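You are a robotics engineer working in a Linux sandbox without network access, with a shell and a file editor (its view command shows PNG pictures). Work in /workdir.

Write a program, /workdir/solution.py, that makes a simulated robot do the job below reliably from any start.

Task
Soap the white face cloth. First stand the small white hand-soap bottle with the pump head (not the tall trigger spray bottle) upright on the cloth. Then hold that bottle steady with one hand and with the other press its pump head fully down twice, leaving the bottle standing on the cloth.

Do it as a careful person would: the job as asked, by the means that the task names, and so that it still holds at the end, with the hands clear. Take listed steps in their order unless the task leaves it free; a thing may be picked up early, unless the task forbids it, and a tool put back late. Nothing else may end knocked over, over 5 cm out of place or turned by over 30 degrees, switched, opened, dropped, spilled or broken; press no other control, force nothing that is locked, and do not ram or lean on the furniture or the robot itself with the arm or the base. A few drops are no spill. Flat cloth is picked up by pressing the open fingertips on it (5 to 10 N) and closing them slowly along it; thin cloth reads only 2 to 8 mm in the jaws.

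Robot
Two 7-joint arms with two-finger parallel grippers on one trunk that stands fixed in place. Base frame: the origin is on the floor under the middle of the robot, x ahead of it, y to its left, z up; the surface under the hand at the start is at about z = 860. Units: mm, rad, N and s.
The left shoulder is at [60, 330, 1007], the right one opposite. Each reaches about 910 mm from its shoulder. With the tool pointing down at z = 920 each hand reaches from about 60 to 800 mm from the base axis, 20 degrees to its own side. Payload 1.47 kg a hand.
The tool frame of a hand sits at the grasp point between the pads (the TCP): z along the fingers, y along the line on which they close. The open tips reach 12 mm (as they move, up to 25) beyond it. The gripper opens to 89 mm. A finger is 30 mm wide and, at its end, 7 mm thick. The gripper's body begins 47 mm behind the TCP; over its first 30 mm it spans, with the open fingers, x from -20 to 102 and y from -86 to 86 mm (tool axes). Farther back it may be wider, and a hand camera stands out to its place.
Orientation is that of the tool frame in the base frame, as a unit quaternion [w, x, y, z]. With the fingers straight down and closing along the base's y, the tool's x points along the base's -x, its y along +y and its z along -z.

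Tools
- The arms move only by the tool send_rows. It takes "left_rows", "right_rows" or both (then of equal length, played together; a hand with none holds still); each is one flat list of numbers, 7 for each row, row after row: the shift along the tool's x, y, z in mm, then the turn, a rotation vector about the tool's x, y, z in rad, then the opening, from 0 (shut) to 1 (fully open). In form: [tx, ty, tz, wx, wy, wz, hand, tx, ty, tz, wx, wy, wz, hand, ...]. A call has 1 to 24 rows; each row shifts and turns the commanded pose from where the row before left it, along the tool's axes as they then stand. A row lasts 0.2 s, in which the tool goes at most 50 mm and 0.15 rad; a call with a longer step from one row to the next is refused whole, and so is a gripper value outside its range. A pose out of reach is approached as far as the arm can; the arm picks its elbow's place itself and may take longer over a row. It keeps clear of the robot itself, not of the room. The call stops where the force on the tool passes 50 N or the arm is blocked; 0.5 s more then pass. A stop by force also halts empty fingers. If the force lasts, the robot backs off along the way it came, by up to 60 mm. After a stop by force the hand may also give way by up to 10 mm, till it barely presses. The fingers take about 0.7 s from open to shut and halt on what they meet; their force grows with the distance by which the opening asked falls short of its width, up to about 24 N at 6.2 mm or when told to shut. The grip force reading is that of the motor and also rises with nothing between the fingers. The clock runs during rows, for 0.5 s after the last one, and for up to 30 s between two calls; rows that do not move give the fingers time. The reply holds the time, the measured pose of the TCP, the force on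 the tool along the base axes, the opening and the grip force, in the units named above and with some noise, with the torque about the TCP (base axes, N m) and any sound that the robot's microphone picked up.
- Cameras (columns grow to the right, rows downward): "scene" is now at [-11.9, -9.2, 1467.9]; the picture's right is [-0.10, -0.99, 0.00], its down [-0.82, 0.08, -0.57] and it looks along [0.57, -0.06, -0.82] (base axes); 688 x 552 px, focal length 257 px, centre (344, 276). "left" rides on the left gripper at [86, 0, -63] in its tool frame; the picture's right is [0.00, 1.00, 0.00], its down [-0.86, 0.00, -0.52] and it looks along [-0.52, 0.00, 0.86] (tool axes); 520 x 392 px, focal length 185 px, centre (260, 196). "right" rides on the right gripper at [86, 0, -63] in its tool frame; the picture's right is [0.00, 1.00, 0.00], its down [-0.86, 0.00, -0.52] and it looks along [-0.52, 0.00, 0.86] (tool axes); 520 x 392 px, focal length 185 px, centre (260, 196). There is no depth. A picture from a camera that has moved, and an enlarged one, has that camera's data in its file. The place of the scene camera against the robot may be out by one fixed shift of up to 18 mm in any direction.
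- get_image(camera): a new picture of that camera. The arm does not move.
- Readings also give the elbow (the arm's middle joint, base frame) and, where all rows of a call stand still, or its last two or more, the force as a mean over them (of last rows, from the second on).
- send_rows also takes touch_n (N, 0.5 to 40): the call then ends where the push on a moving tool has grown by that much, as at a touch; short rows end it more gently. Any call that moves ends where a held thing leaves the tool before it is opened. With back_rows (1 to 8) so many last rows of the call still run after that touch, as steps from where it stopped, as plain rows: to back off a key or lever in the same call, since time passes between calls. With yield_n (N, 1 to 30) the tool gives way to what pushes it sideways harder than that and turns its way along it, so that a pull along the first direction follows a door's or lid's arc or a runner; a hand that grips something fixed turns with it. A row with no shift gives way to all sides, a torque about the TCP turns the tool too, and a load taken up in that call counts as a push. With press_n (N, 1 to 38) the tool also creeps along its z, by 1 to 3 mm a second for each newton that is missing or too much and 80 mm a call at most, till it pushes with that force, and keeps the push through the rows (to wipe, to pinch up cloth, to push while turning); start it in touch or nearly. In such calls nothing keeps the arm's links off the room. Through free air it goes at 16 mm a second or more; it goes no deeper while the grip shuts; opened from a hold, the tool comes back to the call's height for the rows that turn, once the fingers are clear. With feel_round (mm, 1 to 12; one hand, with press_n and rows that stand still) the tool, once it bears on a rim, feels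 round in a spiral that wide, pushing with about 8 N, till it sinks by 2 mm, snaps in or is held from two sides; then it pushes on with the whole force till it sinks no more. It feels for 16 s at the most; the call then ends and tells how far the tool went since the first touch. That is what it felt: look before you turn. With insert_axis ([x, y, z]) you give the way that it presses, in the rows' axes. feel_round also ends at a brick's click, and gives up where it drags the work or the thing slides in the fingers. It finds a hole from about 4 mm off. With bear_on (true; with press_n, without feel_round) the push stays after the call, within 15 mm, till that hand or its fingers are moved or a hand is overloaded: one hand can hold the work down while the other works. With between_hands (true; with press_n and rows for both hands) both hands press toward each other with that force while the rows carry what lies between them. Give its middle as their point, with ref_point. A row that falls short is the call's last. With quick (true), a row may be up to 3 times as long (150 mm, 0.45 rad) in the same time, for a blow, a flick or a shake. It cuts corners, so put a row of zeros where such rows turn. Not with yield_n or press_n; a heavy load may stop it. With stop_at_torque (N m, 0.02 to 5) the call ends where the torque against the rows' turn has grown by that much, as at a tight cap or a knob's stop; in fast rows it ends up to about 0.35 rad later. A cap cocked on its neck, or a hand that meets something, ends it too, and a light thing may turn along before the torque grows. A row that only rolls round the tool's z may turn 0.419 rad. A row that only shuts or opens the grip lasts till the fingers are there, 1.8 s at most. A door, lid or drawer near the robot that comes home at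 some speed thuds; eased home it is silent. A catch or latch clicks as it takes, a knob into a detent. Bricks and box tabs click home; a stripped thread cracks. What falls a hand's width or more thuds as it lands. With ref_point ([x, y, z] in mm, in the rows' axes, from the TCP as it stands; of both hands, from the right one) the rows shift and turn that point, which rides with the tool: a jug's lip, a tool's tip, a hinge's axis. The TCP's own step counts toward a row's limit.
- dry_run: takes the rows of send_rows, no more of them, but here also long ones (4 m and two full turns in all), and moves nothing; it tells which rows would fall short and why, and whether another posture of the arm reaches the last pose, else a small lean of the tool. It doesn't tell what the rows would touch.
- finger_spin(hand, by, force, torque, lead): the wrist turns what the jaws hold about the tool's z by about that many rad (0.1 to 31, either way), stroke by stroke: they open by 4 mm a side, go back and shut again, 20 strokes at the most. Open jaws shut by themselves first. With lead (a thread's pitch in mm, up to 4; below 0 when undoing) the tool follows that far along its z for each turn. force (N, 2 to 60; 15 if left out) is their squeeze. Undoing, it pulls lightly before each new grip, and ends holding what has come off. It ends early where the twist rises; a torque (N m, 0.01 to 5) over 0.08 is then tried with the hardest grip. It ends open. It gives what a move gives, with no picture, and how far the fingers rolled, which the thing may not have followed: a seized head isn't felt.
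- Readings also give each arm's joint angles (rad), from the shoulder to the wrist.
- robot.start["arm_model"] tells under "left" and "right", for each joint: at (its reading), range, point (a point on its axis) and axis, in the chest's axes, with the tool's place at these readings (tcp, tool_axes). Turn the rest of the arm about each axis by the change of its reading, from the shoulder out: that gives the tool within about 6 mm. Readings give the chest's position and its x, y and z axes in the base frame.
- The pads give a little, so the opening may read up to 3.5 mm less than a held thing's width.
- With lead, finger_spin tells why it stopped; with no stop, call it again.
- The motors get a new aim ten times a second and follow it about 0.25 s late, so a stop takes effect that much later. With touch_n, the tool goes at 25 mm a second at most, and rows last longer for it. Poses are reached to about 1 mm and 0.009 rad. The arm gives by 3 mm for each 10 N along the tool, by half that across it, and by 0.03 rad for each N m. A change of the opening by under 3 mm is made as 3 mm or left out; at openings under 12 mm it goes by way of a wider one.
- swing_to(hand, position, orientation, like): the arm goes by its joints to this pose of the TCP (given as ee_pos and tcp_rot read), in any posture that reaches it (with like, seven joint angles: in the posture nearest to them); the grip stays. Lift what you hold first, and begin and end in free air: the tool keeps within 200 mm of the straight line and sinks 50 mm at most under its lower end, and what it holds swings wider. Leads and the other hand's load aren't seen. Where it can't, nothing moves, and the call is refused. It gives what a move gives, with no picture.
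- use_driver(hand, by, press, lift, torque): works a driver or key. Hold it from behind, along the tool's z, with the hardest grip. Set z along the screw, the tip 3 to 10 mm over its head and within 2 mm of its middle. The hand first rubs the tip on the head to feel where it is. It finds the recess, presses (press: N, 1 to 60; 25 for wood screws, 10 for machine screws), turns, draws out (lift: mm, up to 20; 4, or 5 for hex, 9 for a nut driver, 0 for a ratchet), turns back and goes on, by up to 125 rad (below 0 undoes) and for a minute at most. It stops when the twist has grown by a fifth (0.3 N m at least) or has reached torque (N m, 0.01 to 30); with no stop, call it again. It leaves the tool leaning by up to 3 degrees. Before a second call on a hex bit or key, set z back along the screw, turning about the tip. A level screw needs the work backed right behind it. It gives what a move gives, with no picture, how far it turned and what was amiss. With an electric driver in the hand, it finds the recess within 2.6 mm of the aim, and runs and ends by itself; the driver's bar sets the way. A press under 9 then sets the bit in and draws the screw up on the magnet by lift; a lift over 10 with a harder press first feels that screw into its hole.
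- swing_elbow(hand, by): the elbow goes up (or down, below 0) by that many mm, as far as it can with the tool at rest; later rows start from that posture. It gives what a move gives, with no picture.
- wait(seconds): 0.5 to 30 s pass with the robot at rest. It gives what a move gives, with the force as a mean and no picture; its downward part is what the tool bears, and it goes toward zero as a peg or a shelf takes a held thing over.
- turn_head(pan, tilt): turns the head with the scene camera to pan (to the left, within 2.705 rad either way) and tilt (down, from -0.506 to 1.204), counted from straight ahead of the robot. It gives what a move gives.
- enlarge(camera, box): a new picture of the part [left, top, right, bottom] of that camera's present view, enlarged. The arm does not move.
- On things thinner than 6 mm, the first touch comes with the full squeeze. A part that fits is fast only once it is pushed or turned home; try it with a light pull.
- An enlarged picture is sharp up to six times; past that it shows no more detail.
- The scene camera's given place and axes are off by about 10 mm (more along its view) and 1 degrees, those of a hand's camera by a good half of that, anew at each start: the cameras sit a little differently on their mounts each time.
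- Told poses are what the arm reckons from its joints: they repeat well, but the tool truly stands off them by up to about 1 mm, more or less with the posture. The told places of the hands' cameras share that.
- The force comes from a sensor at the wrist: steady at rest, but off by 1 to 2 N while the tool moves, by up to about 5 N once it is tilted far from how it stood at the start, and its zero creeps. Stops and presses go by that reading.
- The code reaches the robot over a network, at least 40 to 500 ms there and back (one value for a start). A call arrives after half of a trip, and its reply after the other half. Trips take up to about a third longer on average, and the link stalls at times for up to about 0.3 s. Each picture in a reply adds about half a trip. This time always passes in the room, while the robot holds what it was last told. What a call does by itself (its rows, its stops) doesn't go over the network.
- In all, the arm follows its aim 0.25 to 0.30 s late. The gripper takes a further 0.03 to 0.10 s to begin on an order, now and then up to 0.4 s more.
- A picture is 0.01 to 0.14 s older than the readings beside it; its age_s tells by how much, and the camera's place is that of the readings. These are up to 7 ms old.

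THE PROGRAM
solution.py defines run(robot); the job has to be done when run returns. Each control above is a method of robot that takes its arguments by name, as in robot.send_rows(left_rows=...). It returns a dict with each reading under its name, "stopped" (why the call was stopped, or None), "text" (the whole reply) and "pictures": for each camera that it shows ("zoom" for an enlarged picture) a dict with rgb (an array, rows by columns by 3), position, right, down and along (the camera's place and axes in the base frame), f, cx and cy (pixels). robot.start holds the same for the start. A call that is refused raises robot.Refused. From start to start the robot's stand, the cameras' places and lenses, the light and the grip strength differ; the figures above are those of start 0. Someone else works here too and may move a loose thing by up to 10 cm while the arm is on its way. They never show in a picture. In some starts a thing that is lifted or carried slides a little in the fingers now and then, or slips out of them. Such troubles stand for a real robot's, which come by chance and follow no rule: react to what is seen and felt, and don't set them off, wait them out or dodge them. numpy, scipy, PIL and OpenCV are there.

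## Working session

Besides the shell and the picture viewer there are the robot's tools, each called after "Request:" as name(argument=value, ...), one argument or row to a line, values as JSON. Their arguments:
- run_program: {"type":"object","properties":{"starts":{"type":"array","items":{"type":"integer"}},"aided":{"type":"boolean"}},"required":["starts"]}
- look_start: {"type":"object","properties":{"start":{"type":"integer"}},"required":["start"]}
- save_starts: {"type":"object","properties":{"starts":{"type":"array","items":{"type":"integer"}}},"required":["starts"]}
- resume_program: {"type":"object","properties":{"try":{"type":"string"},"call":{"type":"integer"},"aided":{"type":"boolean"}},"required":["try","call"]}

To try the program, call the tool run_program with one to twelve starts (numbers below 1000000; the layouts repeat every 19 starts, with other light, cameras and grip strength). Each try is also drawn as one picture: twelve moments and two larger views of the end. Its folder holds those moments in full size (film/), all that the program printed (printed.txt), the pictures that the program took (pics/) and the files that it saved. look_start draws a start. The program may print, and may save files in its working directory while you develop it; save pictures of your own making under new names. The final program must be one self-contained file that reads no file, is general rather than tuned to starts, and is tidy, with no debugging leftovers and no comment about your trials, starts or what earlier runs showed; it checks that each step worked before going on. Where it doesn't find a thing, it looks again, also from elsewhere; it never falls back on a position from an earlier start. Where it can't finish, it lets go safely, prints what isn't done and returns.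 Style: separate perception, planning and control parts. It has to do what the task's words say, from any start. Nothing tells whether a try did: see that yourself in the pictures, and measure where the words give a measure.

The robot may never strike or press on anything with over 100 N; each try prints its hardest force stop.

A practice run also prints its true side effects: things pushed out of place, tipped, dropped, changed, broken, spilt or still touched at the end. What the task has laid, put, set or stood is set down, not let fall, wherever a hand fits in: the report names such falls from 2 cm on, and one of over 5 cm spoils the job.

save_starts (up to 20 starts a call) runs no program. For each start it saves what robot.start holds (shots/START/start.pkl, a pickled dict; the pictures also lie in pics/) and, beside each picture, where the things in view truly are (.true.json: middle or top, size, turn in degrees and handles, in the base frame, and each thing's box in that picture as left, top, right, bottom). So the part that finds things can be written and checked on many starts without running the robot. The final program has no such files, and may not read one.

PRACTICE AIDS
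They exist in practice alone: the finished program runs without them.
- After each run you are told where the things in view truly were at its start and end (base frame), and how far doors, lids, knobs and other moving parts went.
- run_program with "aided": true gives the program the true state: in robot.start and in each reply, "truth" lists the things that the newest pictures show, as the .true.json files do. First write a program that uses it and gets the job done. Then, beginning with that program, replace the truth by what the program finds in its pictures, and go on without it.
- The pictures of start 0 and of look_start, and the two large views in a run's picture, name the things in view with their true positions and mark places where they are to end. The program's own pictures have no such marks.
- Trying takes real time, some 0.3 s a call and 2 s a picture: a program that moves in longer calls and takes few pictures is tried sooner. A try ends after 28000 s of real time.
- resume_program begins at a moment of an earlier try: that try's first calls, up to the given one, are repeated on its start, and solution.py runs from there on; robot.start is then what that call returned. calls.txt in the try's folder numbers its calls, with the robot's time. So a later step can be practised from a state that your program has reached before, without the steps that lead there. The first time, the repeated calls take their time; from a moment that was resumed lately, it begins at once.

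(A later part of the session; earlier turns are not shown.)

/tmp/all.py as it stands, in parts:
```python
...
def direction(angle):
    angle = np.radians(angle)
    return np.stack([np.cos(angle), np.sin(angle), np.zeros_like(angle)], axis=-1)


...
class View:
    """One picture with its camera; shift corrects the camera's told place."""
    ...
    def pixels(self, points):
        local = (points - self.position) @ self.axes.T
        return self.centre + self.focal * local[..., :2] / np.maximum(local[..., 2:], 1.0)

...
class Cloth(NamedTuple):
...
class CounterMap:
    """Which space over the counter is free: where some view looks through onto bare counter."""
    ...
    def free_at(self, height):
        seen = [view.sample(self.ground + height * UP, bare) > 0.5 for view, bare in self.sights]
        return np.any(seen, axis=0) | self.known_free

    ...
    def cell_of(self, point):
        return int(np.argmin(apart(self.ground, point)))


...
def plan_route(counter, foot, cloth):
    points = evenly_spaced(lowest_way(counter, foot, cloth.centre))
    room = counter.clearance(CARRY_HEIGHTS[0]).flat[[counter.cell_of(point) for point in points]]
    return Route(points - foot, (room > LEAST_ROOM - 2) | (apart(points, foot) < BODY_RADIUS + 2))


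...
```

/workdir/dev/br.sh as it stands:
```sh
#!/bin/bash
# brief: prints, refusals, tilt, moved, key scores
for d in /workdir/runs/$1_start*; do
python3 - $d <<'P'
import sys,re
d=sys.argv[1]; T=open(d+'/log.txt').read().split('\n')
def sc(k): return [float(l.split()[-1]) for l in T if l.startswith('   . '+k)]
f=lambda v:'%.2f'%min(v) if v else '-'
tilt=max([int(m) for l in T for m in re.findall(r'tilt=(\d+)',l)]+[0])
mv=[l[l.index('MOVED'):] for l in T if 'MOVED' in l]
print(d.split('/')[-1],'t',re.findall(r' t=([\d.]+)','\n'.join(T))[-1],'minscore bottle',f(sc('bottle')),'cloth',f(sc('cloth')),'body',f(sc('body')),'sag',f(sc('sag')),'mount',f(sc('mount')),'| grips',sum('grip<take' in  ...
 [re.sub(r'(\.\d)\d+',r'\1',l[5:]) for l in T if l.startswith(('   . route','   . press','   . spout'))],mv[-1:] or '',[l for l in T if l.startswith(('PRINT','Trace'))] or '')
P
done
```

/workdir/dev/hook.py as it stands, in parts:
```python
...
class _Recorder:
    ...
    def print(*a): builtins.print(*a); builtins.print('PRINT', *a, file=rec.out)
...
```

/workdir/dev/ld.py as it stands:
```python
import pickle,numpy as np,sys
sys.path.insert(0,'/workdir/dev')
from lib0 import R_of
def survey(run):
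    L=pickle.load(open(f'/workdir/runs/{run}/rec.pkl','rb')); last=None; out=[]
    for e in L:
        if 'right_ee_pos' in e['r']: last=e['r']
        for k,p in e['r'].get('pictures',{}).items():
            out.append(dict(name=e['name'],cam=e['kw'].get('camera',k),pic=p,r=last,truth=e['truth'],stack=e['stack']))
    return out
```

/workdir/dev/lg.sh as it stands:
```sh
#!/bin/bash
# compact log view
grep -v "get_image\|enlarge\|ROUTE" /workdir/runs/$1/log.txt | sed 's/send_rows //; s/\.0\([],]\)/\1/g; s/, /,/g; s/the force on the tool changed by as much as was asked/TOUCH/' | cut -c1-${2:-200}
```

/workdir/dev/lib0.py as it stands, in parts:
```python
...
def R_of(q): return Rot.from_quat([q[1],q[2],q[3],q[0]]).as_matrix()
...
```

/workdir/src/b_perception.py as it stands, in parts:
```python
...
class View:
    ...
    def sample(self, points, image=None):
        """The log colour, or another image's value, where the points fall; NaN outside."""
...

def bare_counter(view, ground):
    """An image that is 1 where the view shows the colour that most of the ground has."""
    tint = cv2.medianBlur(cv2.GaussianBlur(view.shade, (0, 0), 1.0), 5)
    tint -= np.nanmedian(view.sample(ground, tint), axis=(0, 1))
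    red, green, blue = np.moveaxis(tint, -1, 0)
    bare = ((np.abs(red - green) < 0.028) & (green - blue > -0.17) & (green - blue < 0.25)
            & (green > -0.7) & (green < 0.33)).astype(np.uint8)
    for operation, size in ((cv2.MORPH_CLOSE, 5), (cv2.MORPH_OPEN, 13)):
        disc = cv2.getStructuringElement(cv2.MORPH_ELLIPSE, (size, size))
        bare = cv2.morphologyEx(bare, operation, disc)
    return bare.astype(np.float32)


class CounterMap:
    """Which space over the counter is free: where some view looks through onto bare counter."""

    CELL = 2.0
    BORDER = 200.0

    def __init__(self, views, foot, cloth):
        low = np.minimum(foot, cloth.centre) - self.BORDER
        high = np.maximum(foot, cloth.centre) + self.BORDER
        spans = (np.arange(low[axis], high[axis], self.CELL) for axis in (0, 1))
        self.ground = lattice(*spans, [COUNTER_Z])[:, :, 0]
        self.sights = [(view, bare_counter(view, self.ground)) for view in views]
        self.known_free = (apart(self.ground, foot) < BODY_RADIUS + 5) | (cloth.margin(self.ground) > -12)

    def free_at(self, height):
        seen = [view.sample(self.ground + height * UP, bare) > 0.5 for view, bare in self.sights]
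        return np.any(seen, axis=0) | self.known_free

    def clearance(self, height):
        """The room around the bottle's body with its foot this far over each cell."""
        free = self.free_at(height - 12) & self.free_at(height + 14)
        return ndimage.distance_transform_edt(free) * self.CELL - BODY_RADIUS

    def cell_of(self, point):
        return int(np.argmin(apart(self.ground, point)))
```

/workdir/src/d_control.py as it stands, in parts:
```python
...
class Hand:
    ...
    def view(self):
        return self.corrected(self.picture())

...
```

Request:
run_program(
  starts=[1,2,6,13,14,17,18,16],
  aided=true,
)

```text
start 1: the program ran to its end; ended at 153 s after 111 calls; force stops 0; side effects: none; picture: runs/011_start1/film.png
truly, at the start (base frame, mm): hand soap bottle middle [648.0, -373.0, 924.0], turned -117.0 degrees; face cloth middle [333.0, -282.0, 863.0], its own corners [[240.0, -185.0, 863.0], [234.0, -369.0, 864.0], [420.0, -376.0, 863.0], [425.0, -192.0, 863.0]], 100% lying open; soap pump middle [647.0, -372.0, 1003.0], slid to -0.0 (shut 0.0, open 9.0); lighter button middle [497.0, -91.0, 884.0], slid to -0.0 (shut 0.0, open 5.0); candle lighter middle [499.0, -71.0, 870.0], turned 86.0 degrees; candle snuffer middle [563.0, 40.0, 877.0], turned 88.0 degrees; bath oil cap middle [639.0, -441.0, 975.0], turned -125.0 degrees; small dish middle [505.0, -445.0, 875.0], turned -90.0 degrees; candle lid middle [645.0, -125.0, 923.0], turned -90.0 degrees; plastic scraper middle [494.0, -285.0, 867.0], turned -86.0 degrees; mouthwash cap middle [665.0, -320.0, 970.0], turned -130.0 degrees; spray bottle trigger middle [735.0, 110.0, 1085.0], turned to -0.0 degrees (shut 0.0, open 20.0); jar candle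 middle [645.0, -125.0, 893.0], turned -90.0 degrees; tealight holder middle [650.0, -15.0, 873.0], turned -90.0 degrees; bath oil bottle middle [639.0, -441.0, 919.0], turned -125.0 degrees
truly, at the end (base frame, mm): hand soap bottle middle [339.0, -286.0, 928.0], turned 52.0 degrees; face cloth middle [333.0, -282.0, 863.0], its own corners [[240.0, -185.0, 863.0], [234.0, -369.0, 864.0], [420.0, -376.0, 863.0], [425.0, -192.0, 863.0]], 100% lying open; soap pump middle [341.0, -288.0, 1007.0], slid to -0.0 (shut 0.0, open 9.0); bath oil cap middle [639.0, -441.0, 975.0], turned -125.0 degrees; small dish middle [505.0, -445.0, 875.0], turned -90.0 degrees; mouthwash cap middle [665.0, -320.0, 970.0], turned -130.0 degrees; plastic scraper middle [494.0, -285.0, 867.0], turned -86.0 degrees; bath oil bottle middle [639.0, -441.0, 919.0], turned -125.0 degrees; mouthwash bottle middle [665.0, -320.0, 918.0], turned -130.0 degrees; lighter safety slide middle [494.0, -141.0, 882.0], slid to 0.0 (shut 0.0, open 10.0)
truly, parts that move: soap pump slides from 0 (shut) to 9 (open) mm: -0 at the start, -0 to 9 on the way, -0 at the end; lighter button slides from 0 (shut) to 5 (open) mm: -0 at the start, -0 to -0 on the way, -0 at the end; spray bottle trigger turns from 0 (shut) to 20 (open) degrees: -0 at the start, -0 to -0 on the way, -0 at the end; lighter safety slide slides from 0 (shut) to 10 (open) mm: 0 at the start, 0 to 0 on the way, 0 at the end; floss lid turns from 0 (shut) to 120 (open) degrees: -0 at the start, -0 to -0 on the way, -0 at the end; cool shot button slides from 0 (shut) to 4 (open) mm: -0 at the start, -0 to -0 on the way, -0 at the end; top vanity drawer slides from 0 (shut) to 615 (open) mm: 0 at the start, 0 to 0 on the way, 0 at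 the end; hair dryer switch slides from 0 (shut) to 28 (open) mm: 0 at the start, 0 to 0 on the way, 0 at the end

start 2: the program ran to its end; ended at 182 s after 121 calls; force stops 0; side effects: none; picture: runs/011_start2/film.png
truly, at the start (base frame, mm): hand soap bottle middle [698.0, -273.0, 924.0], turned -117.0 degrees; face cloth middle [383.0, -182.0, 863.0], its own corners [[290.0, -85.0, 863.0], [284.0, -269.0, 864.0], [470.0, -276.0, 863.0], [475.0, -92.0, 863.0]], 100% lying open; soap pump middle [697.0, -272.0, 1003.0], slid to -0.0 (shut 0.0, open 9.0); small dish middle [555.0, -345.0, 875.0], turned -90.0 degrees; lighter button middle [547.0, 9.0, 884.0], slid to -0.0 (shut 0.0, open 5.0); candle lighter middle [549.0, 29.0, 870.0], turned 86.0 degrees; bath oil cap middle [689.0, -341.0, 975.0], turned -125.0 degrees; plastic scraper middle [544.0, -185.0, 867.0], turned -86.0 degrees
truly, at the end (base frame, mm): hand soap bottle middle [386.0, -181.0, 928.0], turned 70.0 degrees; face cloth middle [383.0, -182.0, 863.0], its own corners [[290.0, -85.0, 863.0], [284.0, -269.0, 864.0], [470.0, -276.0, 863.0], [475.0, -92.0, 863.0]], 100% lying open; soap pump middle [388.0, -181.0, 1007.0], slid to -0.0 (shut 0.0, open 9.0); bath oil cap middle [689.0, -341.0, 975.0], turned -125.0 degrees; small dish middle [555.0, -345.0, 875.0], turned -90.0 degrees; hair dryer middle [616.0, -589.0, 883.0], turned -90.0 degrees; bath oil bottle middle [689.0, -341.0, 919.0], turned -125.0 degrees; plastic scraper middle [544.0, -185.0, 867.0], turned -86.0 degrees; mouthwash cap middle [715.0, -220.0, 970.0], turned -130.0 degrees; spray bottle trigger middle [785.0, 210.0, 1085.0], turned to -0.0 degrees (shut 0.0, open 20.0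); sponge middle [680.0, 300.0, 876.0]
truly, parts that move: soap pump slides from 0 (shut) to 9 (open) mm: -0 at the start, -0 to 9 on the way, -0 at the end; lighter button slides from 0 (shut) to 5 (open) mm: -0 at the start, -0 to -0 on the way, -0 at the end; spray bottle trigger turns from 0 (shut) to 20 (open) degrees: -0 at the start, -0 to -0 on the way, -0 at the end; floss lid turns from 0 (shut) to 120 (open) degrees: -0 at the start, -0 to -0 on the way, -0 at the end; lighter safety slide slides from 0 (shut) to 10 (open) mm: 0 at the start, 0 to 0 on the way, 0 at the end; top vanity drawer slides from 0 (shut) to 615 (open) mm: 0 at the start, 0 to 0 on the way, 0 at the end; cool shot button slides from 0 (shut) to 4 (open) mm: -0 at the start, -0 to -0 on the way, -0 at the end; hair dryer switch slides from 0 (shut) to 28 (open) mm: 0 at the start, 0 to 0 on the way, 0 at the end

start 6: the program ran to its end; ended at 163 s after 110 calls; force stops 0; side effects: none; picture: runs/011_start6/film.png
truly, at the start (base frame, mm): hand soap bottle middle [748.0, -223.0, 924.0], turned -117.0 degrees; face cloth middle [433.0, -132.0, 863.0], its own corners [[340.0, -35.0, 863.0], [334.0, -219.0, 864.0], [520.0, -226.0, 863.0], [525.0, -42.0, 863.0]], 100% lying open; soap pump middle [747.0, -222.0, 1003.0], slid to -0.0 (shut 0.0, open 9.0); lighter button middle [597.0, 59.0, 884.0], slid to -0.0 (shut 0.0, open 5.0); candle lighter middle [599.0, 78.0, 870.0], turned 86.0 degrees; plastic scraper middle [594.0, -135.0, 867.0], turned -86.0 degrees; candle lid middle [745.0, 25.0, 923.0], turned -90.0 degrees; candle snuffer middle [663.0, 190.0, 877.0], turned 88.0 degrees
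truly, at the end (base frame, mm): hand soap bottle middle [434.0, -135.0, 928.0], turned 73.0 degrees; face cloth middle [433.0, -132.0, 863.0], its own corners [[340.0, -35.0, 863.0], [334.0, -219.0, 864.0], [520.0, -226.0, 863.0], [525.0, -42.0, 863.0]], 100% lying open; soap pump middle [435.0, -136.0, 1007.0], slid to -0.0 (shut 0.0, open 9.0); small dish middle [605.0, -295.0, 875.0], turned -90.0 degrees; hair dryer middle [666.0, -540.0, 883.0], turned -90.0 degrees; bath oil cap middle [739.0, -291.0, 975.0], turned -125.0 degrees; hair dryer plug middle [650.0, -738.0, 1053.0], turned 180.0 degrees
truly, parts that move: soap pump slides from 0 (shut) to 9 (open) mm: -0 at the start, -0 to 9 on the way, -0 at the end; lighter button slides from 0 (shut) to 5 (open) mm: -0 at the start, -0 to -0 on the way, -0 at the end; floss lid turns from 0 (shut) to 120 (open) degrees: -0 at the start, -0 to -0 on the way, -0 at the end; cool shot button slides from 0 (shut) to 4 (open) mm: -0 at the start, -0 to -0 on the way, -0 at the end; lighter safety slide slides from 0 (shut) to 10 (open) mm: 0 at the start, 0 to 0 on the way, 0 at the end; hair dryer switch slides from 0 (shut) to 28 (open) mm: 0 at the start, 0 to 0 on the way, 0 at the end; corner cabinet drawer slides from 0 (shut) to 615 (open) mm: 0 at the start, 0 to 0 on the way, 0 at the end; top vanity drawer slides from 0 (shut) to 615 (open) mm: 0 at the start, 0 to 0 on the way, 0 at the end

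start 13: the program ran to its end; ended at 179 s after 121 calls; force stops 0; side effects: none; picture: runs/011_start13/film.png
truly, at the start (base frame, mm): hand soap bottle middle [748.0, -223.0, 924.0], turned -117.0 degrees; face cloth middle [433.0, -132.0, 863.0], its own corners [[340.0, -35.0, 863.0], [334.0, -219.0, 864.0], [520.0, -226.0, 863.0], [525.0, -42.0, 863.0]], 100% lying open; soap pump middle [747.0, -222.0, 1003.0], slid to -0.0 (shut 0.0, open 9.0); lighter button middle [597.0, 59.0, 884.0], slid to -0.0 (shut 0.0, open 5.0); candle lighter middle [599.0, 78.0, 870.0], turned 86.0 degrees; candle snuffer middle [663.0, 190.0, 877.0], turned 88.0 degrees; plastic scraper middle [594.0, -135.0, 867.0], turned -86.0 degrees
truly, at the end (base frame, mm): hand soap bottle middle [433.0, -144.0, 928.0], turned 63.0 degrees; face cloth middle [433.0, -132.0, 863.0], its own corners [[340.0, -35.0, 863.0], [334.0, -219.0, 864.0], [520.0, -226.0, 863.0], [525.0, -42.0, 863.0]], 100% lying open; soap pump middle [435.0, -145.0, 1007.0], slid to -0.0 (shut 0.0, open 9.0); small dish middle [605.0, -295.0, 875.0], turned -90.0 degrees; hair dryer middle [666.0, -540.0, 883.0], turned -90.0 degrees; bath oil cap middle [739.0, -291.0, 975.0], turned -125.0 degrees; hair dryer plug middle [650.0, -738.0, 1053.0], turned 180.0 degrees
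truly, parts that move: soap pump slides from 0 (shut) to 9 (open) mm: -0 at the start, -0 to 9 on the way, -0 at the end; lighter button slides from 0 (shut) to 5 (open) mm: -0 at the start, -0 to -0 on the way, -0 at the end; floss lid turns from 0 (shut) to 120 (open) degrees: -0 at the start, -0 to -0 on the way, -0 at the end; cool shot button slides from 0 (shut) to 4 (open) mm: -0 at the start, -0 to -0 on the way, -0 at the end; lighter safety slide slides from 0 (shut) to 10 (open) mm: 0 at the start, 0 to 0 on the way, 0 at the end; top vanity drawer slides from 0 (shut) to 615 (open) mm: 0 at the start, 0 to 0 on the way, 0 at the end; hair dryer switch slides from 0 (shut) to 28 (open) mm: 0 at the start, 0 to 0 on the way, 0 at the end; corner cabinet drawer slides from 0 (shut) to 615 (open) mm: 0 at the start, 0 to 0 on the way, 0 at the end

start 14: the program ran to its end; ended at 170 s after 123 calls; force stops 0; side effects: none; picture: runs/011_start14/film.png
truly, at the start (base frame, mm): hand soap bottle middle [698.0, -273.0, 924.0], turned -117.0 degrees; face cloth middle [383.0, -182.0, 863.0], its own corners [[290.0, -85.0, 863.0], [284.0, -269.0, 864.0], [470.0, -276.0, 863.0], [475.0, -92.0, 863.0]], 100% lying open; soap pump middle [697.0, -272.0, 1003.0], slid to -0.0 (shut 0.0, open 9.0); lighter button middle [547.0, 9.0, 884.0], slid to -0.0 (shut 0.0, open 5.0); candle lighter middle [549.0, 29.0, 870.0], turned 86.0 degrees; plastic scraper middle [544.0, -185.0, 867.0], turned -86.0 degrees; candle snuffer middle [613.0, 140.0, 877.0], turned 88.0 degrees; candle lid middle [695.0, -25.0, 923.0], turned -90.0 degrees; small dish middle [555.0, -345.0, 875.0], turned -90.0 degrees
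truly, at the end (base frame, mm): hand soap bottle middle [385.0, -190.0, 928.0], turned 146.0 degrees; face cloth middle [383.0, -182.0, 863.0], its own corners [[290.0, -85.0, 863.0], [284.0, -269.0, 864.0], [470.0, -276.0, 863.0], [475.0, -92.0, 863.0]], 100% lying open; soap pump middle [386.0, -188.0, 1007.0], slid to -0.0 (shut 0.0, open 9.0); bath oil cap middle [689.0, -341.0, 975.0], turned -125.0 degrees; small dish middle [555.0, -345.0, 875.0], turned -90.0 degrees; hair dryer middle [616.0, -589.0, 883.0], turned -90.0 degrees; bath oil bottle middle [689.0, -341.0, 919.0], turned -125.0 degrees; plastic scraper middle [544.0, -185.0, 867.0], turned -86.0 degrees; mouthwash cap middle [715.0, -220.0, 970.0], turned -130.0 degrees; spray bottle trigger middle [785.0, 210.0, 1085.0], turned to -0.0 degrees (shut 0.0, open 20.0); sponge middle [680.0, 300.0, 876.0]
truly, parts that move: soap pump slides from 0 (shut) to 9 (open) mm: -0 at the start, -0 to 9 on the way, -0 at the end; lighter button slides from 0 (shut) to 5 (open) mm: -0 at the start, -0 to -0 on the way, -0 at the end; spray bottle trigger turns from 0 (shut) to 20 (open) degrees: -0 at the start, -0 to -0 on the way, -0 at the end; floss lid turns from 0 (shut) to 120 (open) degrees: -0 at the start, -0 to -0 on the way, -0 at the end; cool shot button slides from 0 (shut) to 4 (open) mm: -0 at the start, -0 to -0 on the way, -0 at the end; hair dryer switch slides from 0 (shut) to 28 (open) mm: 0 at the start, 0 to 0 on the way, 0 at the end; lighter safety slide slides from 0 (shut) to 10 (open) mm: 0 at the start, 0 to 0 on the way, 0 at the end; top vanity drawer slides from 0 (shut) to 615 (open) mm: 0 at the start, 0 to 0 on the way, 0 at the end
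Setback: send_rows was refused: row 1 steps farther than a row can; nothing moved.

start 17: the program ran to its end; ended at 206 s after 161 calls; force stops 0; side effects: none; picture: runs/011_start17/film.png
truly, at the start (base frame, mm): hand soap bottle middle [698.0, -173.0, 924.0], turned -117.0 degrees; face cloth middle [383.0, -82.0, 863.0], its own corners [[290.0, 15.0, 863.0], [284.0, -169.0, 864.0], [470.0, -176.0, 863.0], [475.0, 8.0, 863.0]], 100% lying open; soap pump middle [697.0, -172.0, 1003.0], slid to -0.0 (shut 0.0, open 9.0); lighter button middle [547.0, 109.0, 884.0], slid to -0.0 (shut 0.0, open 5.0); candle lighter middle [549.0, 129.0, 870.0], turned 86.0 degrees; candle lid middle [695.0, 75.0, 923.0], turned -90.0 degrees; plastic scraper middle [544.0, -85.0, 867.0], turned -86.0 degrees; mouthwash cap middle [715.0, -120.0, 970.0], turned -130.0 degrees; jar candle middle [695.0, 75.0, 893.0], turned -90.0 degrees; candle snuffer middle [613.0, 240.0, 877.0], turned 88.0 degrees; spray bottle trigger middle [785.0, 310.0, 1085.0], turned to -0.0 degrees (shut 0.0, open 20.0); tealight holder middle [700.0, 185.0, 873.0], turned -90.0 degrees; mouthwash bottle middle [715.0, -120.0, 918.0], turned -130.0 degrees; bath oil cap middle [689.0, -241.0, 975.0], turned -125.0 degrees
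truly, at the end (base frame, mm): hand soap bottle middle [385.0, -91.0, 928.0], turned 63.0 degrees; face cloth middle [383.0, -82.0, 863.0], its own corners [[290.0, 15.0, 863.0], [284.0, -169.0, 864.0], [470.0, -176.0, 863.0], [475.0, 8.0, 863.0]], 100% lying open; soap pump middle [387.0, -91.0, 1007.0], slid to -0.0 (shut 0.0, open 9.0); hair dryer middle [616.0, -489.0, 883.0], turned -90.0 degrees; hair dryer plug middle [600.0, -688.0, 1053.0], turned 180.0 degrees; small dish middle [555.0, -245.0, 875.0], turned -90.0 degrees; bath oil cap middle [689.0, -241.0, 975.0], turned -125.0 degrees; spray bottle trigger middle [785.0, 310.0, 1085.0], turned to -0.0 degrees (shut 0.0, open 20.0); candle snuffer middle [613.0, 240.0, 877.0], turned 88.0 degrees; sponge middle [680.0, 400.0, 876.0]; bath oil bottle middle [689.0, -241.0, 919.0], turned -125.0 degrees
truly, parts that move: soap pump slides from 0 (shut) to 9 (open) mm: -0 at the start, -0 to 9 on the way, -0 at the end; lighter button slides from 0 (shut) to 5 (open) mm: -0 at the start, -0 to -0 on the way, -0 at the end; spray bottle trigger turns from 0 (shut) to 20 (open) degrees: -0 at the start, -0 to -0 on the way, -0 at the end; floss lid turns from 0 (shut) to 120 (open) degrees: -0 at the start, -0 to -0 on the way, -0 at the end; lighter safety slide slides from 0 (shut) to 10 (open) mm: 0 at the start, 0 to 0 on the way, 0 at the end; top vanity drawer slides from 0 (shut) to 615 (open) mm: 0 at the start, 0 to 0 on the way, 0 at the end; cool shot button slides from 0 (shut) to 4 (open) mm: -0 at the start, -0 to -0 on the way, -0 at the end; hair dryer switch slides from 0 (shut) to 28 (open) mm: 0 at the start, 0 to 0 on the way, 0 at the end

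start 18: the program ran to its end; ended at 52 s after 60 calls; force stops 0; side effects: none; picture: runs/011_start18/film.png
truly, at the start (base frame, mm): hand soap bottle middle [748.0, -223.0, 924.0], turned -117.0 degrees; face cloth middle [433.0, -132.0, 863.0], its own corners [[340.0, -35.0, 863.0], [334.0, -219.0, 864.0], [520.0, -226.0, 863.0], [525.0, -42.0, 863.0]], 100% lying open; soap pump middle [747.0, -222.0, 1003.0], slid to -0.0 (shut 0.0, open 9.0); lighter button middle [597.0, 59.0, 884.0], slid to -0.0 (shut 0.0, open 5.0); candle lighter middle [599.0, 78.0, 870.0], turned 86.0 degrees; plastic scraper middle [594.0, -135.0, 867.0], turned -86.0 degrees; small dish middle [605.0, -295.0, 875.0], turned -90.0 degrees
truly, at the end (base frame, mm): hand soap bottle middle [748.0, -223.0, 924.0], turned -117.0 degrees; face cloth middle [433.0, -132.0, 863.0], its own corners [[340.0, -35.0, 863.0], [334.0, -219.0, 864.0], [520.0, -226.0, 863.0], [525.0, -42.0, 863.0]], 100% lying open; soap pump middle [747.0, -222.0, 1003.0], slid to -0.0 (shut 0.0, open 9.0); small dish middle [605.0, -295.0, 875.0], turned -90.0 degrees; hair dryer middle [666.0, -540.0, 883.0], turned -90.0 degrees; bath oil cap middle [739.0, -291.0, 975.0], turned -125.0 degrees; hair dryer plug middle [650.0, -738.0, 1053.0], turned 180.0 degrees
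truly, parts that move: soap pump slides from 0 (shut) to 9 (open) mm: -0 at the start, -0 to -0 on the way, -0 at the end; lighter button slides from 0 (shut) to 5 (open) mm: -0 at the start, -0 to -0 on the way, -0 at the end
Setback: swing_to was refused: it found no way there; nothing moved.
Setback: swing_to was refused: it found no way there; nothing moved.
Setback: swing_to was refused: it found no way there; nothing moved.
Setback: swing_to was refused: it found no way there; nothing moved.
Setback: swing_to was refused: it found no way there; nothing moved.
Setback: swing_to was refused: it found no way there; nothing moved.
Not done: standing the soap bottle on the cloth; 2 of the 2 presses of the pump.

start 16: the program ran to its end; ended at 163 s after 121 calls; force stops 0; side effects: none; picture: runs/011_start16/film.png
truly, at the start (base frame, mm): hand soap bottle middle [648.0, -323.0, 924.0], turned -117.0 degrees; face cloth middle [333.0, -232.0, 863.0], its own corners [[240.0, -135.0, 863.0], [234.0, -319.0, 864.0], [420.0, -326.0, 863.0], [425.0, -142.0, 863.0]], 100% lying open; soap pump middle [647.0, -322.0, 1003.0], slid to -0.0 (shut 0.0, open 9.0); lighter button middle [497.0, -41.0, 884.0], slid to -0.0 (shut 0.0, open 5.0); candle lighter middle [499.0, -21.0, 870.0], turned 86.0 degrees; plastic scraper middle [494.0, -235.0, 867.0], turned -86.0 degrees; candle snuffer middle [563.0, 90.0, 877.0], turned 88.0 degrees; candle lid middle [645.0, -75.0, 923.0], turned -90.0 degrees; jar candle middle [645.0, -75.0, 893.0], turned -90.0 degrees
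truly, at the end (base frame, mm): hand soap bottle middle [335.0, -235.0, 928.0], turned 52.0 degrees; face cloth middle [333.0, -232.0, 863.0], its own corners [[240.0, -135.0, 863.0], [234.0, -319.0, 864.0], [420.0, -326.0, 863.0], [425.0, -142.0, 863.0]], 100% lying open; soap pump middle [336.0, -236.0, 1007.0], slid to -0.0 (shut 0.0, open 9.0); bath oil cap middle [639.0, -391.0, 975.0], turned -125.0 degrees; small dish middle [505.0, -395.0, 875.0], turned -90.0 degrees; mouthwash cap middle [665.0, -270.0, 970.0], turned -130.0 degrees; bath oil bottle middle [639.0, -391.0, 919.0], turned -125.0 degrees; plastic scraper middle [494.0, -235.0, 867.0], turned -86.0 degrees; mouthwash bottle middle [665.0, -270.0, 918.0], turned -130.0 degrees; hair dryer middle [566.0, -639.0, 883.0], turned -90.0 degrees; spray bottle trigger middle [735.0, 160.0, 1085.0], turned to -0.0 degrees (shut 0.0, open 20.0); sponge middle [630.0, 250.0, 876.0]
truly, parts that move: soap pump slides from 0 (shut) to 9 (open) mm: -0 at the start, -0 to 9 on the way, -0 at the end; lighter button slides from 0 (shut) to 5 (open) mm: -0 at the start, -0 to -0 on the way, -0 at the end; spray bottle trigger turns from 0 (shut) to 20 (open) degrees: -0 at the start, -0 to -0 on the way, -0 at the end; floss lid turns from 0 (shut) to 120 (open) degrees: -0 at the start, -0 to -0 on the way, -0 at the end; cool shot button slides from 0 (shut) to 4 (open) mm: -0 at the start, -0 to -0 on the way, -0 at the end; hair dryer switch slides from 0 (shut) to 28 (open) mm: 0 at the start, 0 to 0 on the way, 0 at the end; lighter safety slide slides from 0 (shut) to 10 (open) mm: 0 at the start, 0 to 0 on the way, 0 at the end; top vanity drawer slides from 0 (shut) to 615 (open) mm: 0 at the start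, 0 to 0 on the way, 0 at the end
Setback: the soap bottle does not stand where it was expected.
```

```bash
cd /workdir && dev/br.sh 011; for s in 18 14 16; do echo == $s; dev/lg.sh 011_start$s 190 | grep -m1 -B9 -A1 PRINT; done
```

```text
011_start1 t 153.0 minscore bottle 0.64 cloth 0.79 body 0.56 sag 0.44 mount 0.67 | grips 1 touch 3 tilt 1 ['route 17.0 0.8 194', 'spout 157.5 0.8 0.6', 'press -0.5 10.9 22.3', 'press -0.7 10.5 23.0']  
011_start13 t 178.4 minscore bottle 0.48 cloth 0.80 body 0.60 sag 0.51 mount 0.76 | grips 2 touch 2 tilt 1 ['route 17.0 5.1 189', 'spout 157.5 0.7 0.6', 'press -0.5 10.5 20.0', 'press -0.4 10.7 20.5']  
011_start14 t 169.8 minscore bottle 0.42 cloth 0.75 body 0.55 sag 0.47 mount 0.67 | grips 1 touch 3 tilt 2 ['route 17.0 6.0 186', 'spout 150.0 0.7 0.6', 'press -2.5 10.5 20.9', 'press -2.4 10.5 21.4']  ['PRINT Setback: send_rows was refused: row 1 steps farther than a row can; nothing moved.']
011_start16 t 162.7 minscore bottle 0.06 cloth 0.76 body 0.64 sag 0.48 mount 0.69 | grips 1 touch 0 tilt 1 ['route 17.0 4.0 193', 'spout 157.5 0.7 0.6', 'press -1.5 10.5 22.4', 'press -1.4 10.6 23.3']  ['PRINT Setback: the soap bottle does not stand where it was expected.']
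011_start17 t 205.7 minscore bottle 0.46 cloth 0.79 body 0.57 sag 0.50 mount 0.80 | grips 6 touch 7 tilt 2 ['route 17.0 5.2 192', 'spout 157.5 0.8 0.6', 'press -0.7 10.7 20.5', 'press -0.7 10.8 20.7']  
011_start18 t 52.4 minscore bottle 0.57 cloth 0.81 body - sag - mount 0.78 | grips 0 touch 0 tilt 0 []  ['PRINT Setback: swing_to was refused: it found no way there; nothing moved.', 'PRINT Setback: swing_to was refused: it found no way there; nothing moved.', 'PRINT Setback: swing_to was refused: it found no way there; nothing moved.', 'PRINT Setback: swing_to was refused: it found no way there; nothing moved.', 'PRINT Setback: swing_to was refused: it found no way there; nothing moved.', 'PRINT Setback: swing_to was refused: it found no way there; nothing moved.', 'PRINT Not done: standing the soap bottle on the cloth; 2 of the 2 presses of the pump.']
011_start2 t 181.1 minscore bottle 0.73 cloth 0.79 body 0.56 sag 0.49 mount 0.72 | grips 2 touch 2 tilt 2 ['route 17.0 4.5 197', 'spout 150.0 0.7 0.6', 'press -0.9 11.0 21.3', 'press -1.0 10.3 21.3']  
011_start6 t 162.9 minscore bottle 0.73 cloth 0.81 body 0.73 sag 0.48 mount 0.78 | grips 1 touch 0 tilt 1 ['route 17.0 4.0 194', 'spout 150.0 0.8 0.6', 'press -1.0 10.4 20.0', 'press -1.0 10.2 23.1']  
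== 18
#2 t=6.9 grip<rest<<module> left p=[400.1,399.6,1210.5] F=[0,-0.5,-0.5] w=88.8 | B=[748,-223,924] y=-117.0 tilt=0
   . mount [-6.8  3.4 14.5] 0.8658405038794591
#4 t=9.4 swing_to swing<rest<<module> right p=[400.5,-400.5,1209.6] F=[-0.2,-0.1,0.3] w=88.8 | B=[748,-223,924] y=-117.0 tilt=0
#5 t=10.3 grip<rest<<module> right p=[400.3,-400.1,1209.6] F=[0.2,0.2,0.1] w=88.8 | B=[748,-223,924] y=-117.0 tilt=0
   . mount [-2.4 -3.6  5.2] 0.8030249312252007
#7 t=11.8 turn_head scene_view<search_views<look_around | B=[748,-223,924] y=-117.0 tilt=0
   . cloth [ 466.4 -132.7   -3. ] 0.81810462474823
   . bottle [ 796.5 -224.   860.     0.     0. ] 0.576330304145813
REFUSED swing_to it found no way there; nothing moved
PRINT Setback: swing_to was refused: it found no way there; nothing moved.
#9 t=14.1 move<raise_worker<let_go right p=[400.3,-400.1,1209.6] F=[0,0,0] w=88.8 | B=[748,-223,924] y=-117.0 tilt=0
== 14
#67 t=81.7 carry<bring_bottle<<module> right p=[384.3,-207,1005.6] F=[0.4,-0.3,-1.8] w=23.3 ["stopped in row 3 (right hand): TOUCH; the commanded pose now lies on the row's line,as far along
   . sag [1. 4.] 0.5510257482528687
#69 t=84.7 carry<bring_bottle<<module> right p=[379.9,-178.8,1005.7] F=[0.4,-0.3,-1.6] w=23.3 | B=[387,-190,936] y=-144.0 tilt=1
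   . sag [0.7 3.3] 0.48604825139045715
#71 t=87.5 carry<bring_bottle<<module> right p=[389.5,-180.5,1005.7] F=[0,0.1,-1.9] w=23.3 | B=[385,-192,935] y=155.0 tilt=2
   . sag [0.5 2.2] 0.4743523597717285
#73 t=89.1 carry<bring_bottle<<module> right p=[390.2,-182.1,1006.2] F=[-0.1,-0.3,-1.7] w=23.3 ["stopped in row 4 (right hand): TOUCH; the commanded pose now lies on the row's line,as far al
   . sag [0.7 3.3] 0.497281014919281
REFUSED row 1 steps farther than a row can; nothing moved
PRINT Setback: was refused: row 1 steps farther than a row can; nothing moved.
#75 t=91.4 move<set_down<let_go right p=[390.5,-181.4,999.5] F=[0.2,-0.4,-0.3] w=23.3 ["stopped in row 6 (right hand): TOUCH; the commanded pose now lies on the row's line,as far along as th
== 16
#5 t=9.7 grip<rest<<module> right p=[399.9,-399.8,1210.2] F=[0.2,0.2,0.1] w=88.8 | B=[648,-323,924] y=-117.0 tilt=0
   . mount [-1.5 -3.2 13.9] 0.9000074471670336
#7 t=11.1 turn_head scene_view<search_views<look_around | B=[648,-323,924] y=-117.0 tilt=0
   . cloth [ 340.8 -260.6   -3. ] 0.8293625712394714
   . bottle [ 677.7 -362.5  860.     0.     0. ] 0.5772827863693237
#9 t=13.9 swing_to swing<survey<bring_bottle right p=[627.7,-329.6,1190.2] F=[-0.2,0.2,0] w=88.8 | B=[648,-323,924] y=-117.0 tilt=0
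#10 t=15.0 move<survey<bring_bottle right p=[627.5,-330.7,1130.8] F=[0.1,0.3,-0.2] w=88.8 | B=[648,-323,924] y=-117.0 tilt=0
   . mount [-2.1 -3.3 14.1] 0.8745941388895446
   . bottle [ 641.3 -394.7  860.     0.     0. ] 0.06275223195552826
PRINT Setback: the soap bottle does not stand where it was expected.
#12 t=16.2 move<raise_worker<let_go right p=[627.5,-330.4,1139.7] F=[0.2,0.1,0] w=88.8 | B=[648,-323,924] y=-117.0 tilt=0
```

```bash
cd /workdir && cat > dev/t12.py <<'E'
import sys,pickle,time,re,json,glob; sys.path.insert(0,'dev')
for f in 'a_head b_perception c_planning'.split(): exec(open(f'src/{f}.py').read())
from ld import *
from PIL import Image
np.set_printoptions(precision=1,suppress=True,linewidth=200)
D=[]
def dbg(*a): D.append(a)
def load(run):
    T=open(f'runs/{run}/log.txt').read().split('\n')
    m=[l for l in T if 'MAPPED' in l]
    if not m: return None
    m=m[-1]; a=[np.array(json.loads(x)) for x in re.findall(r'\[[^\]]*\]',m)]
    turn=float(re.search(r'\] (\S+) \[[^\]]*\]$',m).group(1))
    P=survey(run); V=[q for q in P if q['name']=='enlarge' and 'survey' in q['stack']]
    L=pickle.load(open(f'runs/{run}/rec.pkl','rb')); boxes=[e['kw']['box'] for e in L if e['name']=='enlarge']
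    V=[View(q['pic'],R_of(q['r']['right_tcp_rot'])@a[3]) for q,b in zip(V,boxes) if b==[120,55,400,266]][-6:]
    B=np.array(L[0]['truth']['hand soap bottle']['centre'],float)
    R=[l for l in T if 'ROUTE' in l][-1]; foot=np.array(json.loads(re.search(r'\[[^\]]*\]',R).group(0)))
    return dict(V=V,mapped=a[0],foot=foot,cloth=Cloth(a[2],turn),B=B,run=run)
OB={'dish':([-143,-72],42.5),'oil':([-9,-68],30.5),'mouth':([17,53],21)}
def clear(off):
    o={k:float((np.linalg.norm(off[:,:2]-c,axis=1)-r-26).min()) for k,(c,r) in OB.items()}
    return o
if __name__=='__main__':
    runs=sorted(r.split('/')[1] for p in sys.argv[1:] for r in glob.glob(f'runs/{p}_*'))
    S=[s for s in map(load,runs) if s]
    pickle.dump([dict(s,V=[v.__dict__ for v in s['V']],cloth=tuple(s['cloth'])) for s in S],open('/tmp/surveys.pkl','wb'))
    for s in S:
        C=CounterMap(s['V'],s['mapped'],s['cloth']); r=plan_route(C,s['mapped'],s['cloth'])
        print(s['run'],'foot-mapped',(s['foot']-s['mapped'])[:2],'foot-true',(s['foot']-s['B'])[:2],D[-1][1:3],{k:round(v,1) for k,v in clear(r.offsets).items()},r.bare.all())
E
python3 dev/t12.py 010 011
```

```text
010_start0 foot-mapped [ 4.5 -6.5] foot-true [ 0.9 -1.6] (17.0, np.float64(6.2490309931941965)) {'dish': 6.6, 'oil': 0.9, 'mouth': 8.4} True
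010_start3 foot-mapped [2.6 1.9] foot-true [ 0.6 -0.8] (17.0, np.float64(2.635642126552707)) {'dish': 6.0, 'oil': 1.8, 'mouth': 8.7} True
010_start5 foot-mapped [3.2 4.1] foot-true [1.6 2.4] (17.0, np.float64(2.635642126552707)) {'dish': 5.4, 'oil': 3.6, 'mouth': 8.7} True
011_start1 foot-mapped [ 3.5 -0.8] foot-true [ 1.9 -0.6] (17.0, np.float64(4.0)) {'dish': 4.7, 'oil': 2.6, 'mouth': 9.1} True
011_start13 foot-mapped [ 0.8 -1.6] foot-true [1.9 0.1] (17.0, np.float64(5.11269837220809)) {'dish': 5.0, 'oil': 3.3, 'mouth': 8.6} True
011_start14 foot-mapped [ 3.2 -1.1] foot-true [-1.9  0.4] (17.0, np.float64(8.0)) {'dish': 6.2, 'oil': 1.5, 'mouth': 9.0} True
011_start16 foot-mapped [1.2 4.1] foot-true [-0.4 -0.1] (17.0, np.float64(4.0)) {'dish': 6.5, 'oil': 0.7, 'mouth': 9.0} True
011_start17 foot-mapped [-1.4 -3.1] foot-true [ 0.4 -0.8] (17.0, np.float64(5.240998703626616)) {'dish': 6.3, 'oil': 0.5, 'mouth': 8.4} True
011_start2 foot-mapped [1.6 0.4] foot-true [0.5 1. ] (17.0, np.float64(4.528675044947494)) {'dish': 5.7, 'oil': 1.4, 'mouth': 8.7} True
011_start6 foot-mapped [-1.3 -1.4] foot-true [ 0.1 -1.3] (17.0, np.float64(4.0)) {'dish': 5.2, 'oil': 1.8, 'mouth': 9.1} True
```

```bash
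cd /workdir && cat > dev/t13.py <<'E'
import sys; sys.path.insert(0,'dev')
exec(open('dev/t12.py').read().split("if __name__")[0])
S=pickle.load(open('/tmp/surveys.pkl','rb'))
for s in S:
    V=[]
    for d in s['V']: v=View.__new__(View); v.__dict__=d; V.append(v)
    s['V']=V; s['cloth']=Cloth(*s['cloth'])
def crop(v,s,img):
    c=s['mapped']+[-9,-68,30]; p=v.pixels(c).astype(int); 
    return cv2.getRectSubPix(img,(200,200),(float(p[0]),float(p[1])))
def show(idx,views=(1,2,3,4,5)):
    rows=[]
    for i in idx:
        s=S[i]; C=CounterMap(s['V'],s['mapped'],s['cloth']); r=plan_route(C,s['mapped'],s['cloth']); row=[]
        for k in views:
            v,b=C.sights[k]; im=(np.exp(v.shade)-12).clip(0,255).astype(np.uint8).copy()
            cs,_=cv2.findContours((b>.5).astype(np.uint8),cv2.RETR_LIST,cv2.CHAIN_APPROX_NONE); cv2.drawContours(im,cs,-1,(255,0,255),1)
            row.append(cv2.resize(crop(v,s,im),(260,260)))
        a=((C.free_at(5)&C.free_at(31))*255).astype(np.uint8); a=np.dstack([a]*3)
        for p in r.offsets: a.reshape(-1,3)[C.cell_of(p+s['mapped'])]=(255,0,0)
        for c,rad in OB.values():
            for t in np.arange(0,360,6.): a.reshape(-1,3)[C.cell_of(s['mapped']+[*c,0]+rad*direction(t))]=(0,160,255)
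        i0,j0=np.unravel_index(C.cell_of(s['mapped']),a.shape[:2]); a=a[i0-95:i0+35,j0-80:j0+50]
        row.append(cv2.resize(a[::-1,::-1],(260,260),interpolation=cv2.INTER_NEAREST)); rows.append(np.hstack(row))
    Image.fromarray(np.vstack(rows)).save('pics/z.png')
def table():
    for s in S:
        C=CounterMap(s['V'],s['mapped'],s['cloth']); r=plan_route(C,s['mapped'],s['cloth'])
        print(s['run'],D[-1][1],round(D[-1][2],1),{k:round(v,1) for k,v in clear(r.offsets).items()},r.bare.all())
if __name__=='__main__': show([0,3,6,7])
E
python3 dev/t13.py
```

```text
(no output)
```

View /workdir/pics/z.png

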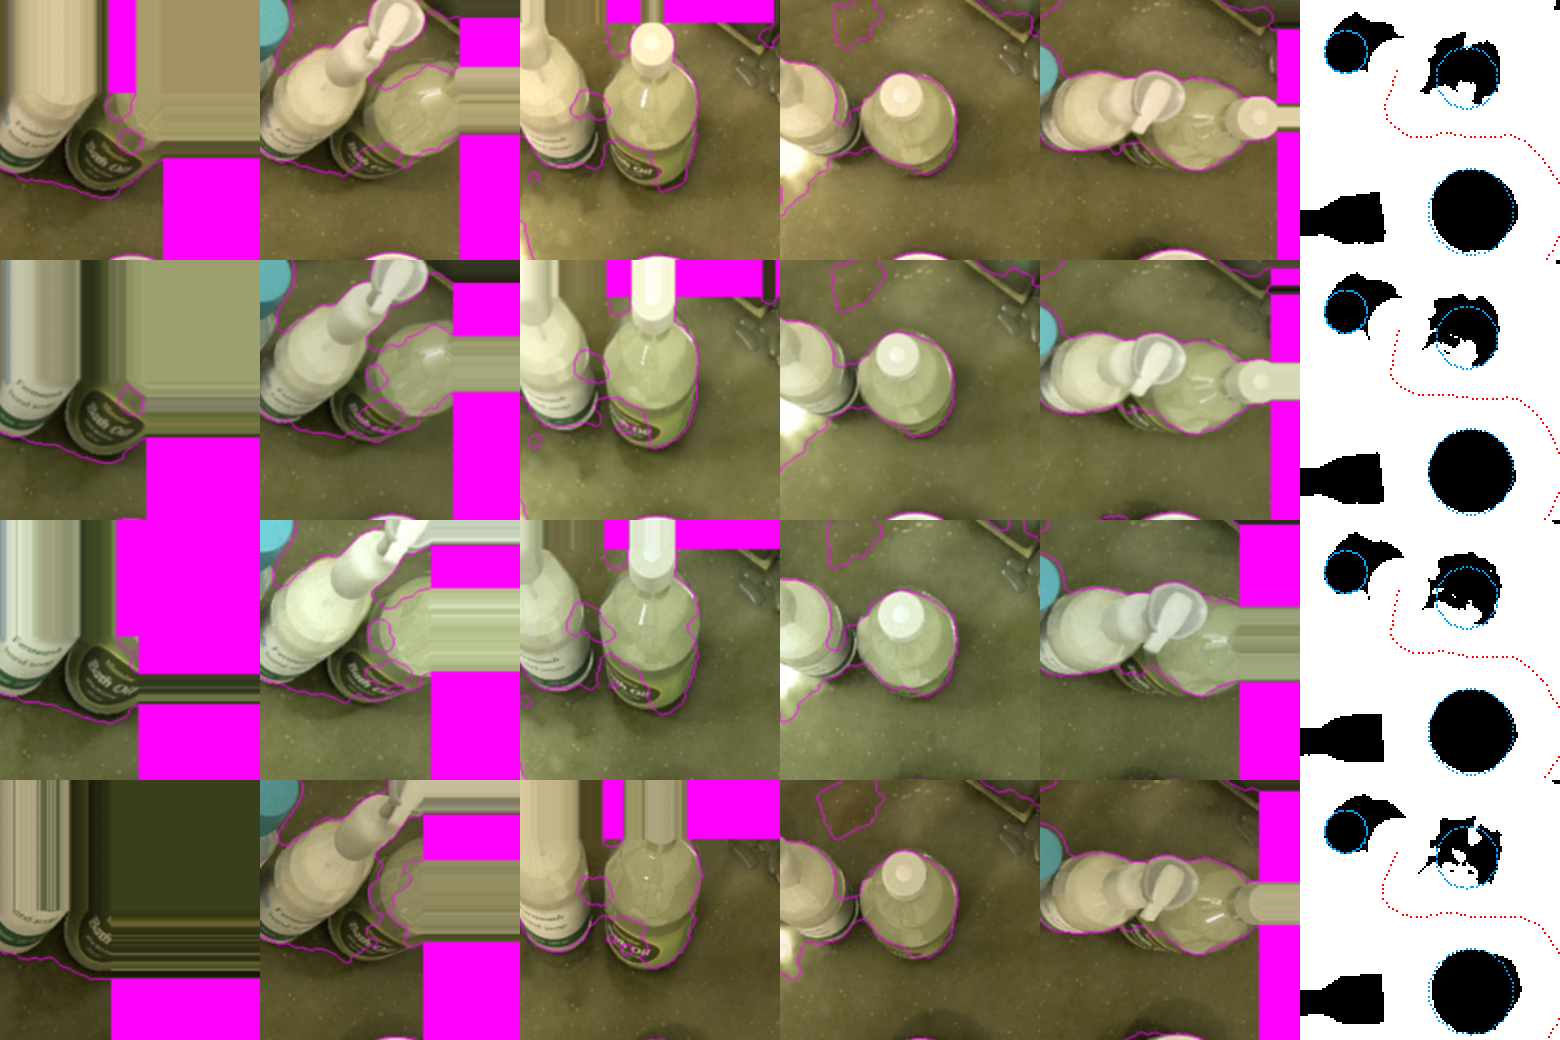

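```bash
cd /workdir && python3 - <<'E'
p='/workdir/src/b_perception.py'; s=open(p).read()
old=s[s.index("def bare_counter"):s.index("class CounterMap")]
new='''def filtered(image, operation, size):
    return cv2.morphologyEx(image, operation, cv2.getStructuringElement(cv2.MORPH_ELLIPSE, (size, size)))


def bare_counter(view, ground):
    """An image that is 1 where the view is plain and has the colour of most of the ground."""
    tint = cv2.medianBlur(cv2.GaussianBlur(view.shade, (0, 0), 1.0), 5)
    tint -= np.nanmedian(view.sample(ground, tint), axis=(0, 1))
    red, green, blue = np.moveaxis(tint, -1, 0)
    coloured_alike = ((np.abs(red - green) < 0.028) & (green - blue > -0.17) & (green - blue < 0.25)
                      & (green > -0.7) & (green < 0.33))
    edges, _ = ndimage.label(filtered(green.copy(), cv2.MORPH_GRADIENT, 3) > EDGE, np.ones((3, 3)))
    outlines = (edges > 0) & (np.bincount(edges.ravel())[edges] > AREA)
    bare = filtered(coloured_alike.astype(np.uint8), cv2.MORPH_CLOSE, 5) & ~outlines
    return filtered(bare, cv2.MORPH_OPEN, 13).astype(np.float32)


'''
open(p,'w').write(s.replace(old,new))
E
cat > /tmp/t.py <<'E'
exec(open('dev/t13.py').read().split("if __name__=='__main__': show")[0])
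for EDGE,AREA in ((0.12,60),(0.08,60)):
    print(EDGE,AREA); table()
show([0,3,6,7])
E
python3 /tmp/t.py
```

```text
0.12 60
010_start0 17.0 0.9 {'dish': 6.6, 'oil': 1.5, 'mouth': 8.8} True
010_start3 17.0 -1.9 {'dish': 5.4, 'oil': 3.6, 'mouth': 8.5} True
010_start5 17.0 1.2 {'dish': 4.5, 'oil': 3.9, 'mouth': 8.7} True
011_start1 17.0 -2.0 {'dish': 4.3, 'oil': 4.7, 'mouth': 8.7} True
011_start13 17.0 -2.7 {'dish': 4.9, 'oil': 4.1, 'mouth': 8.5} True
011_start14 17.0 3.7 {'dish': 6.0, 'oil': 2.0, 'mouth': 9.0} True
011_start16 17.0 -2.0 {'dish': 6.5, 'oil': 1.8, 'mouth': 8.7} True
011_start17 17.0 -2.0 {'dish': 6.1, 'oil': 2.9, 'mouth': 8.8} True
011_start2 17.0 1.2 {'dish': 4.4, 'oil': 2.0, 'mouth': 8.7} True
011_start6 17.0 1.2 {'dish': 5.0, 'oil': 2.8, 'mouth': 8.9} True
0.08 60
010_start0 17.0 -3.2 {'dish': 6.5, 'oil': 2.5, 'mouth': 8.6} True
010_start3 42.0 -17.1 {'dish': 40.4, 'oil': 12.1, 'mouth': 8.7} False
010_start5 42.0 -14.3 {'dish': 40.6, 'oil': 12.1, 'mouth': 8.7} False
011_start1 17.0 -3.2 {'dish': 4.3, 'oil': 4.7, 'mouth': 8.7} True
011_start13 17.0 -2.7 {'dish': 2.9, 'oil': 6.1, 'mouth': 8.5} True
011_start14 17.0 -0.5 {'dish': 6.0, 'oil': 3.0, 'mouth': 8.7} True
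011_start16 42.0 -14.7 {'dish': 40.1, 'oil': 12.1, 'mouth': 8.7} False
011_start17 17.0 -2.7 {'dish': 4.1, 'oil': 4.9, 'mouth': 8.8} True
011_start2 17.0 -3.6 {'dish': 4.4, 'oil': 3.6, 'mouth': 8.3} True
011_start6 17.0 -3.2 {'dish': 4.3, 'oil': 4.7, 'mouth': 8.7} True
```

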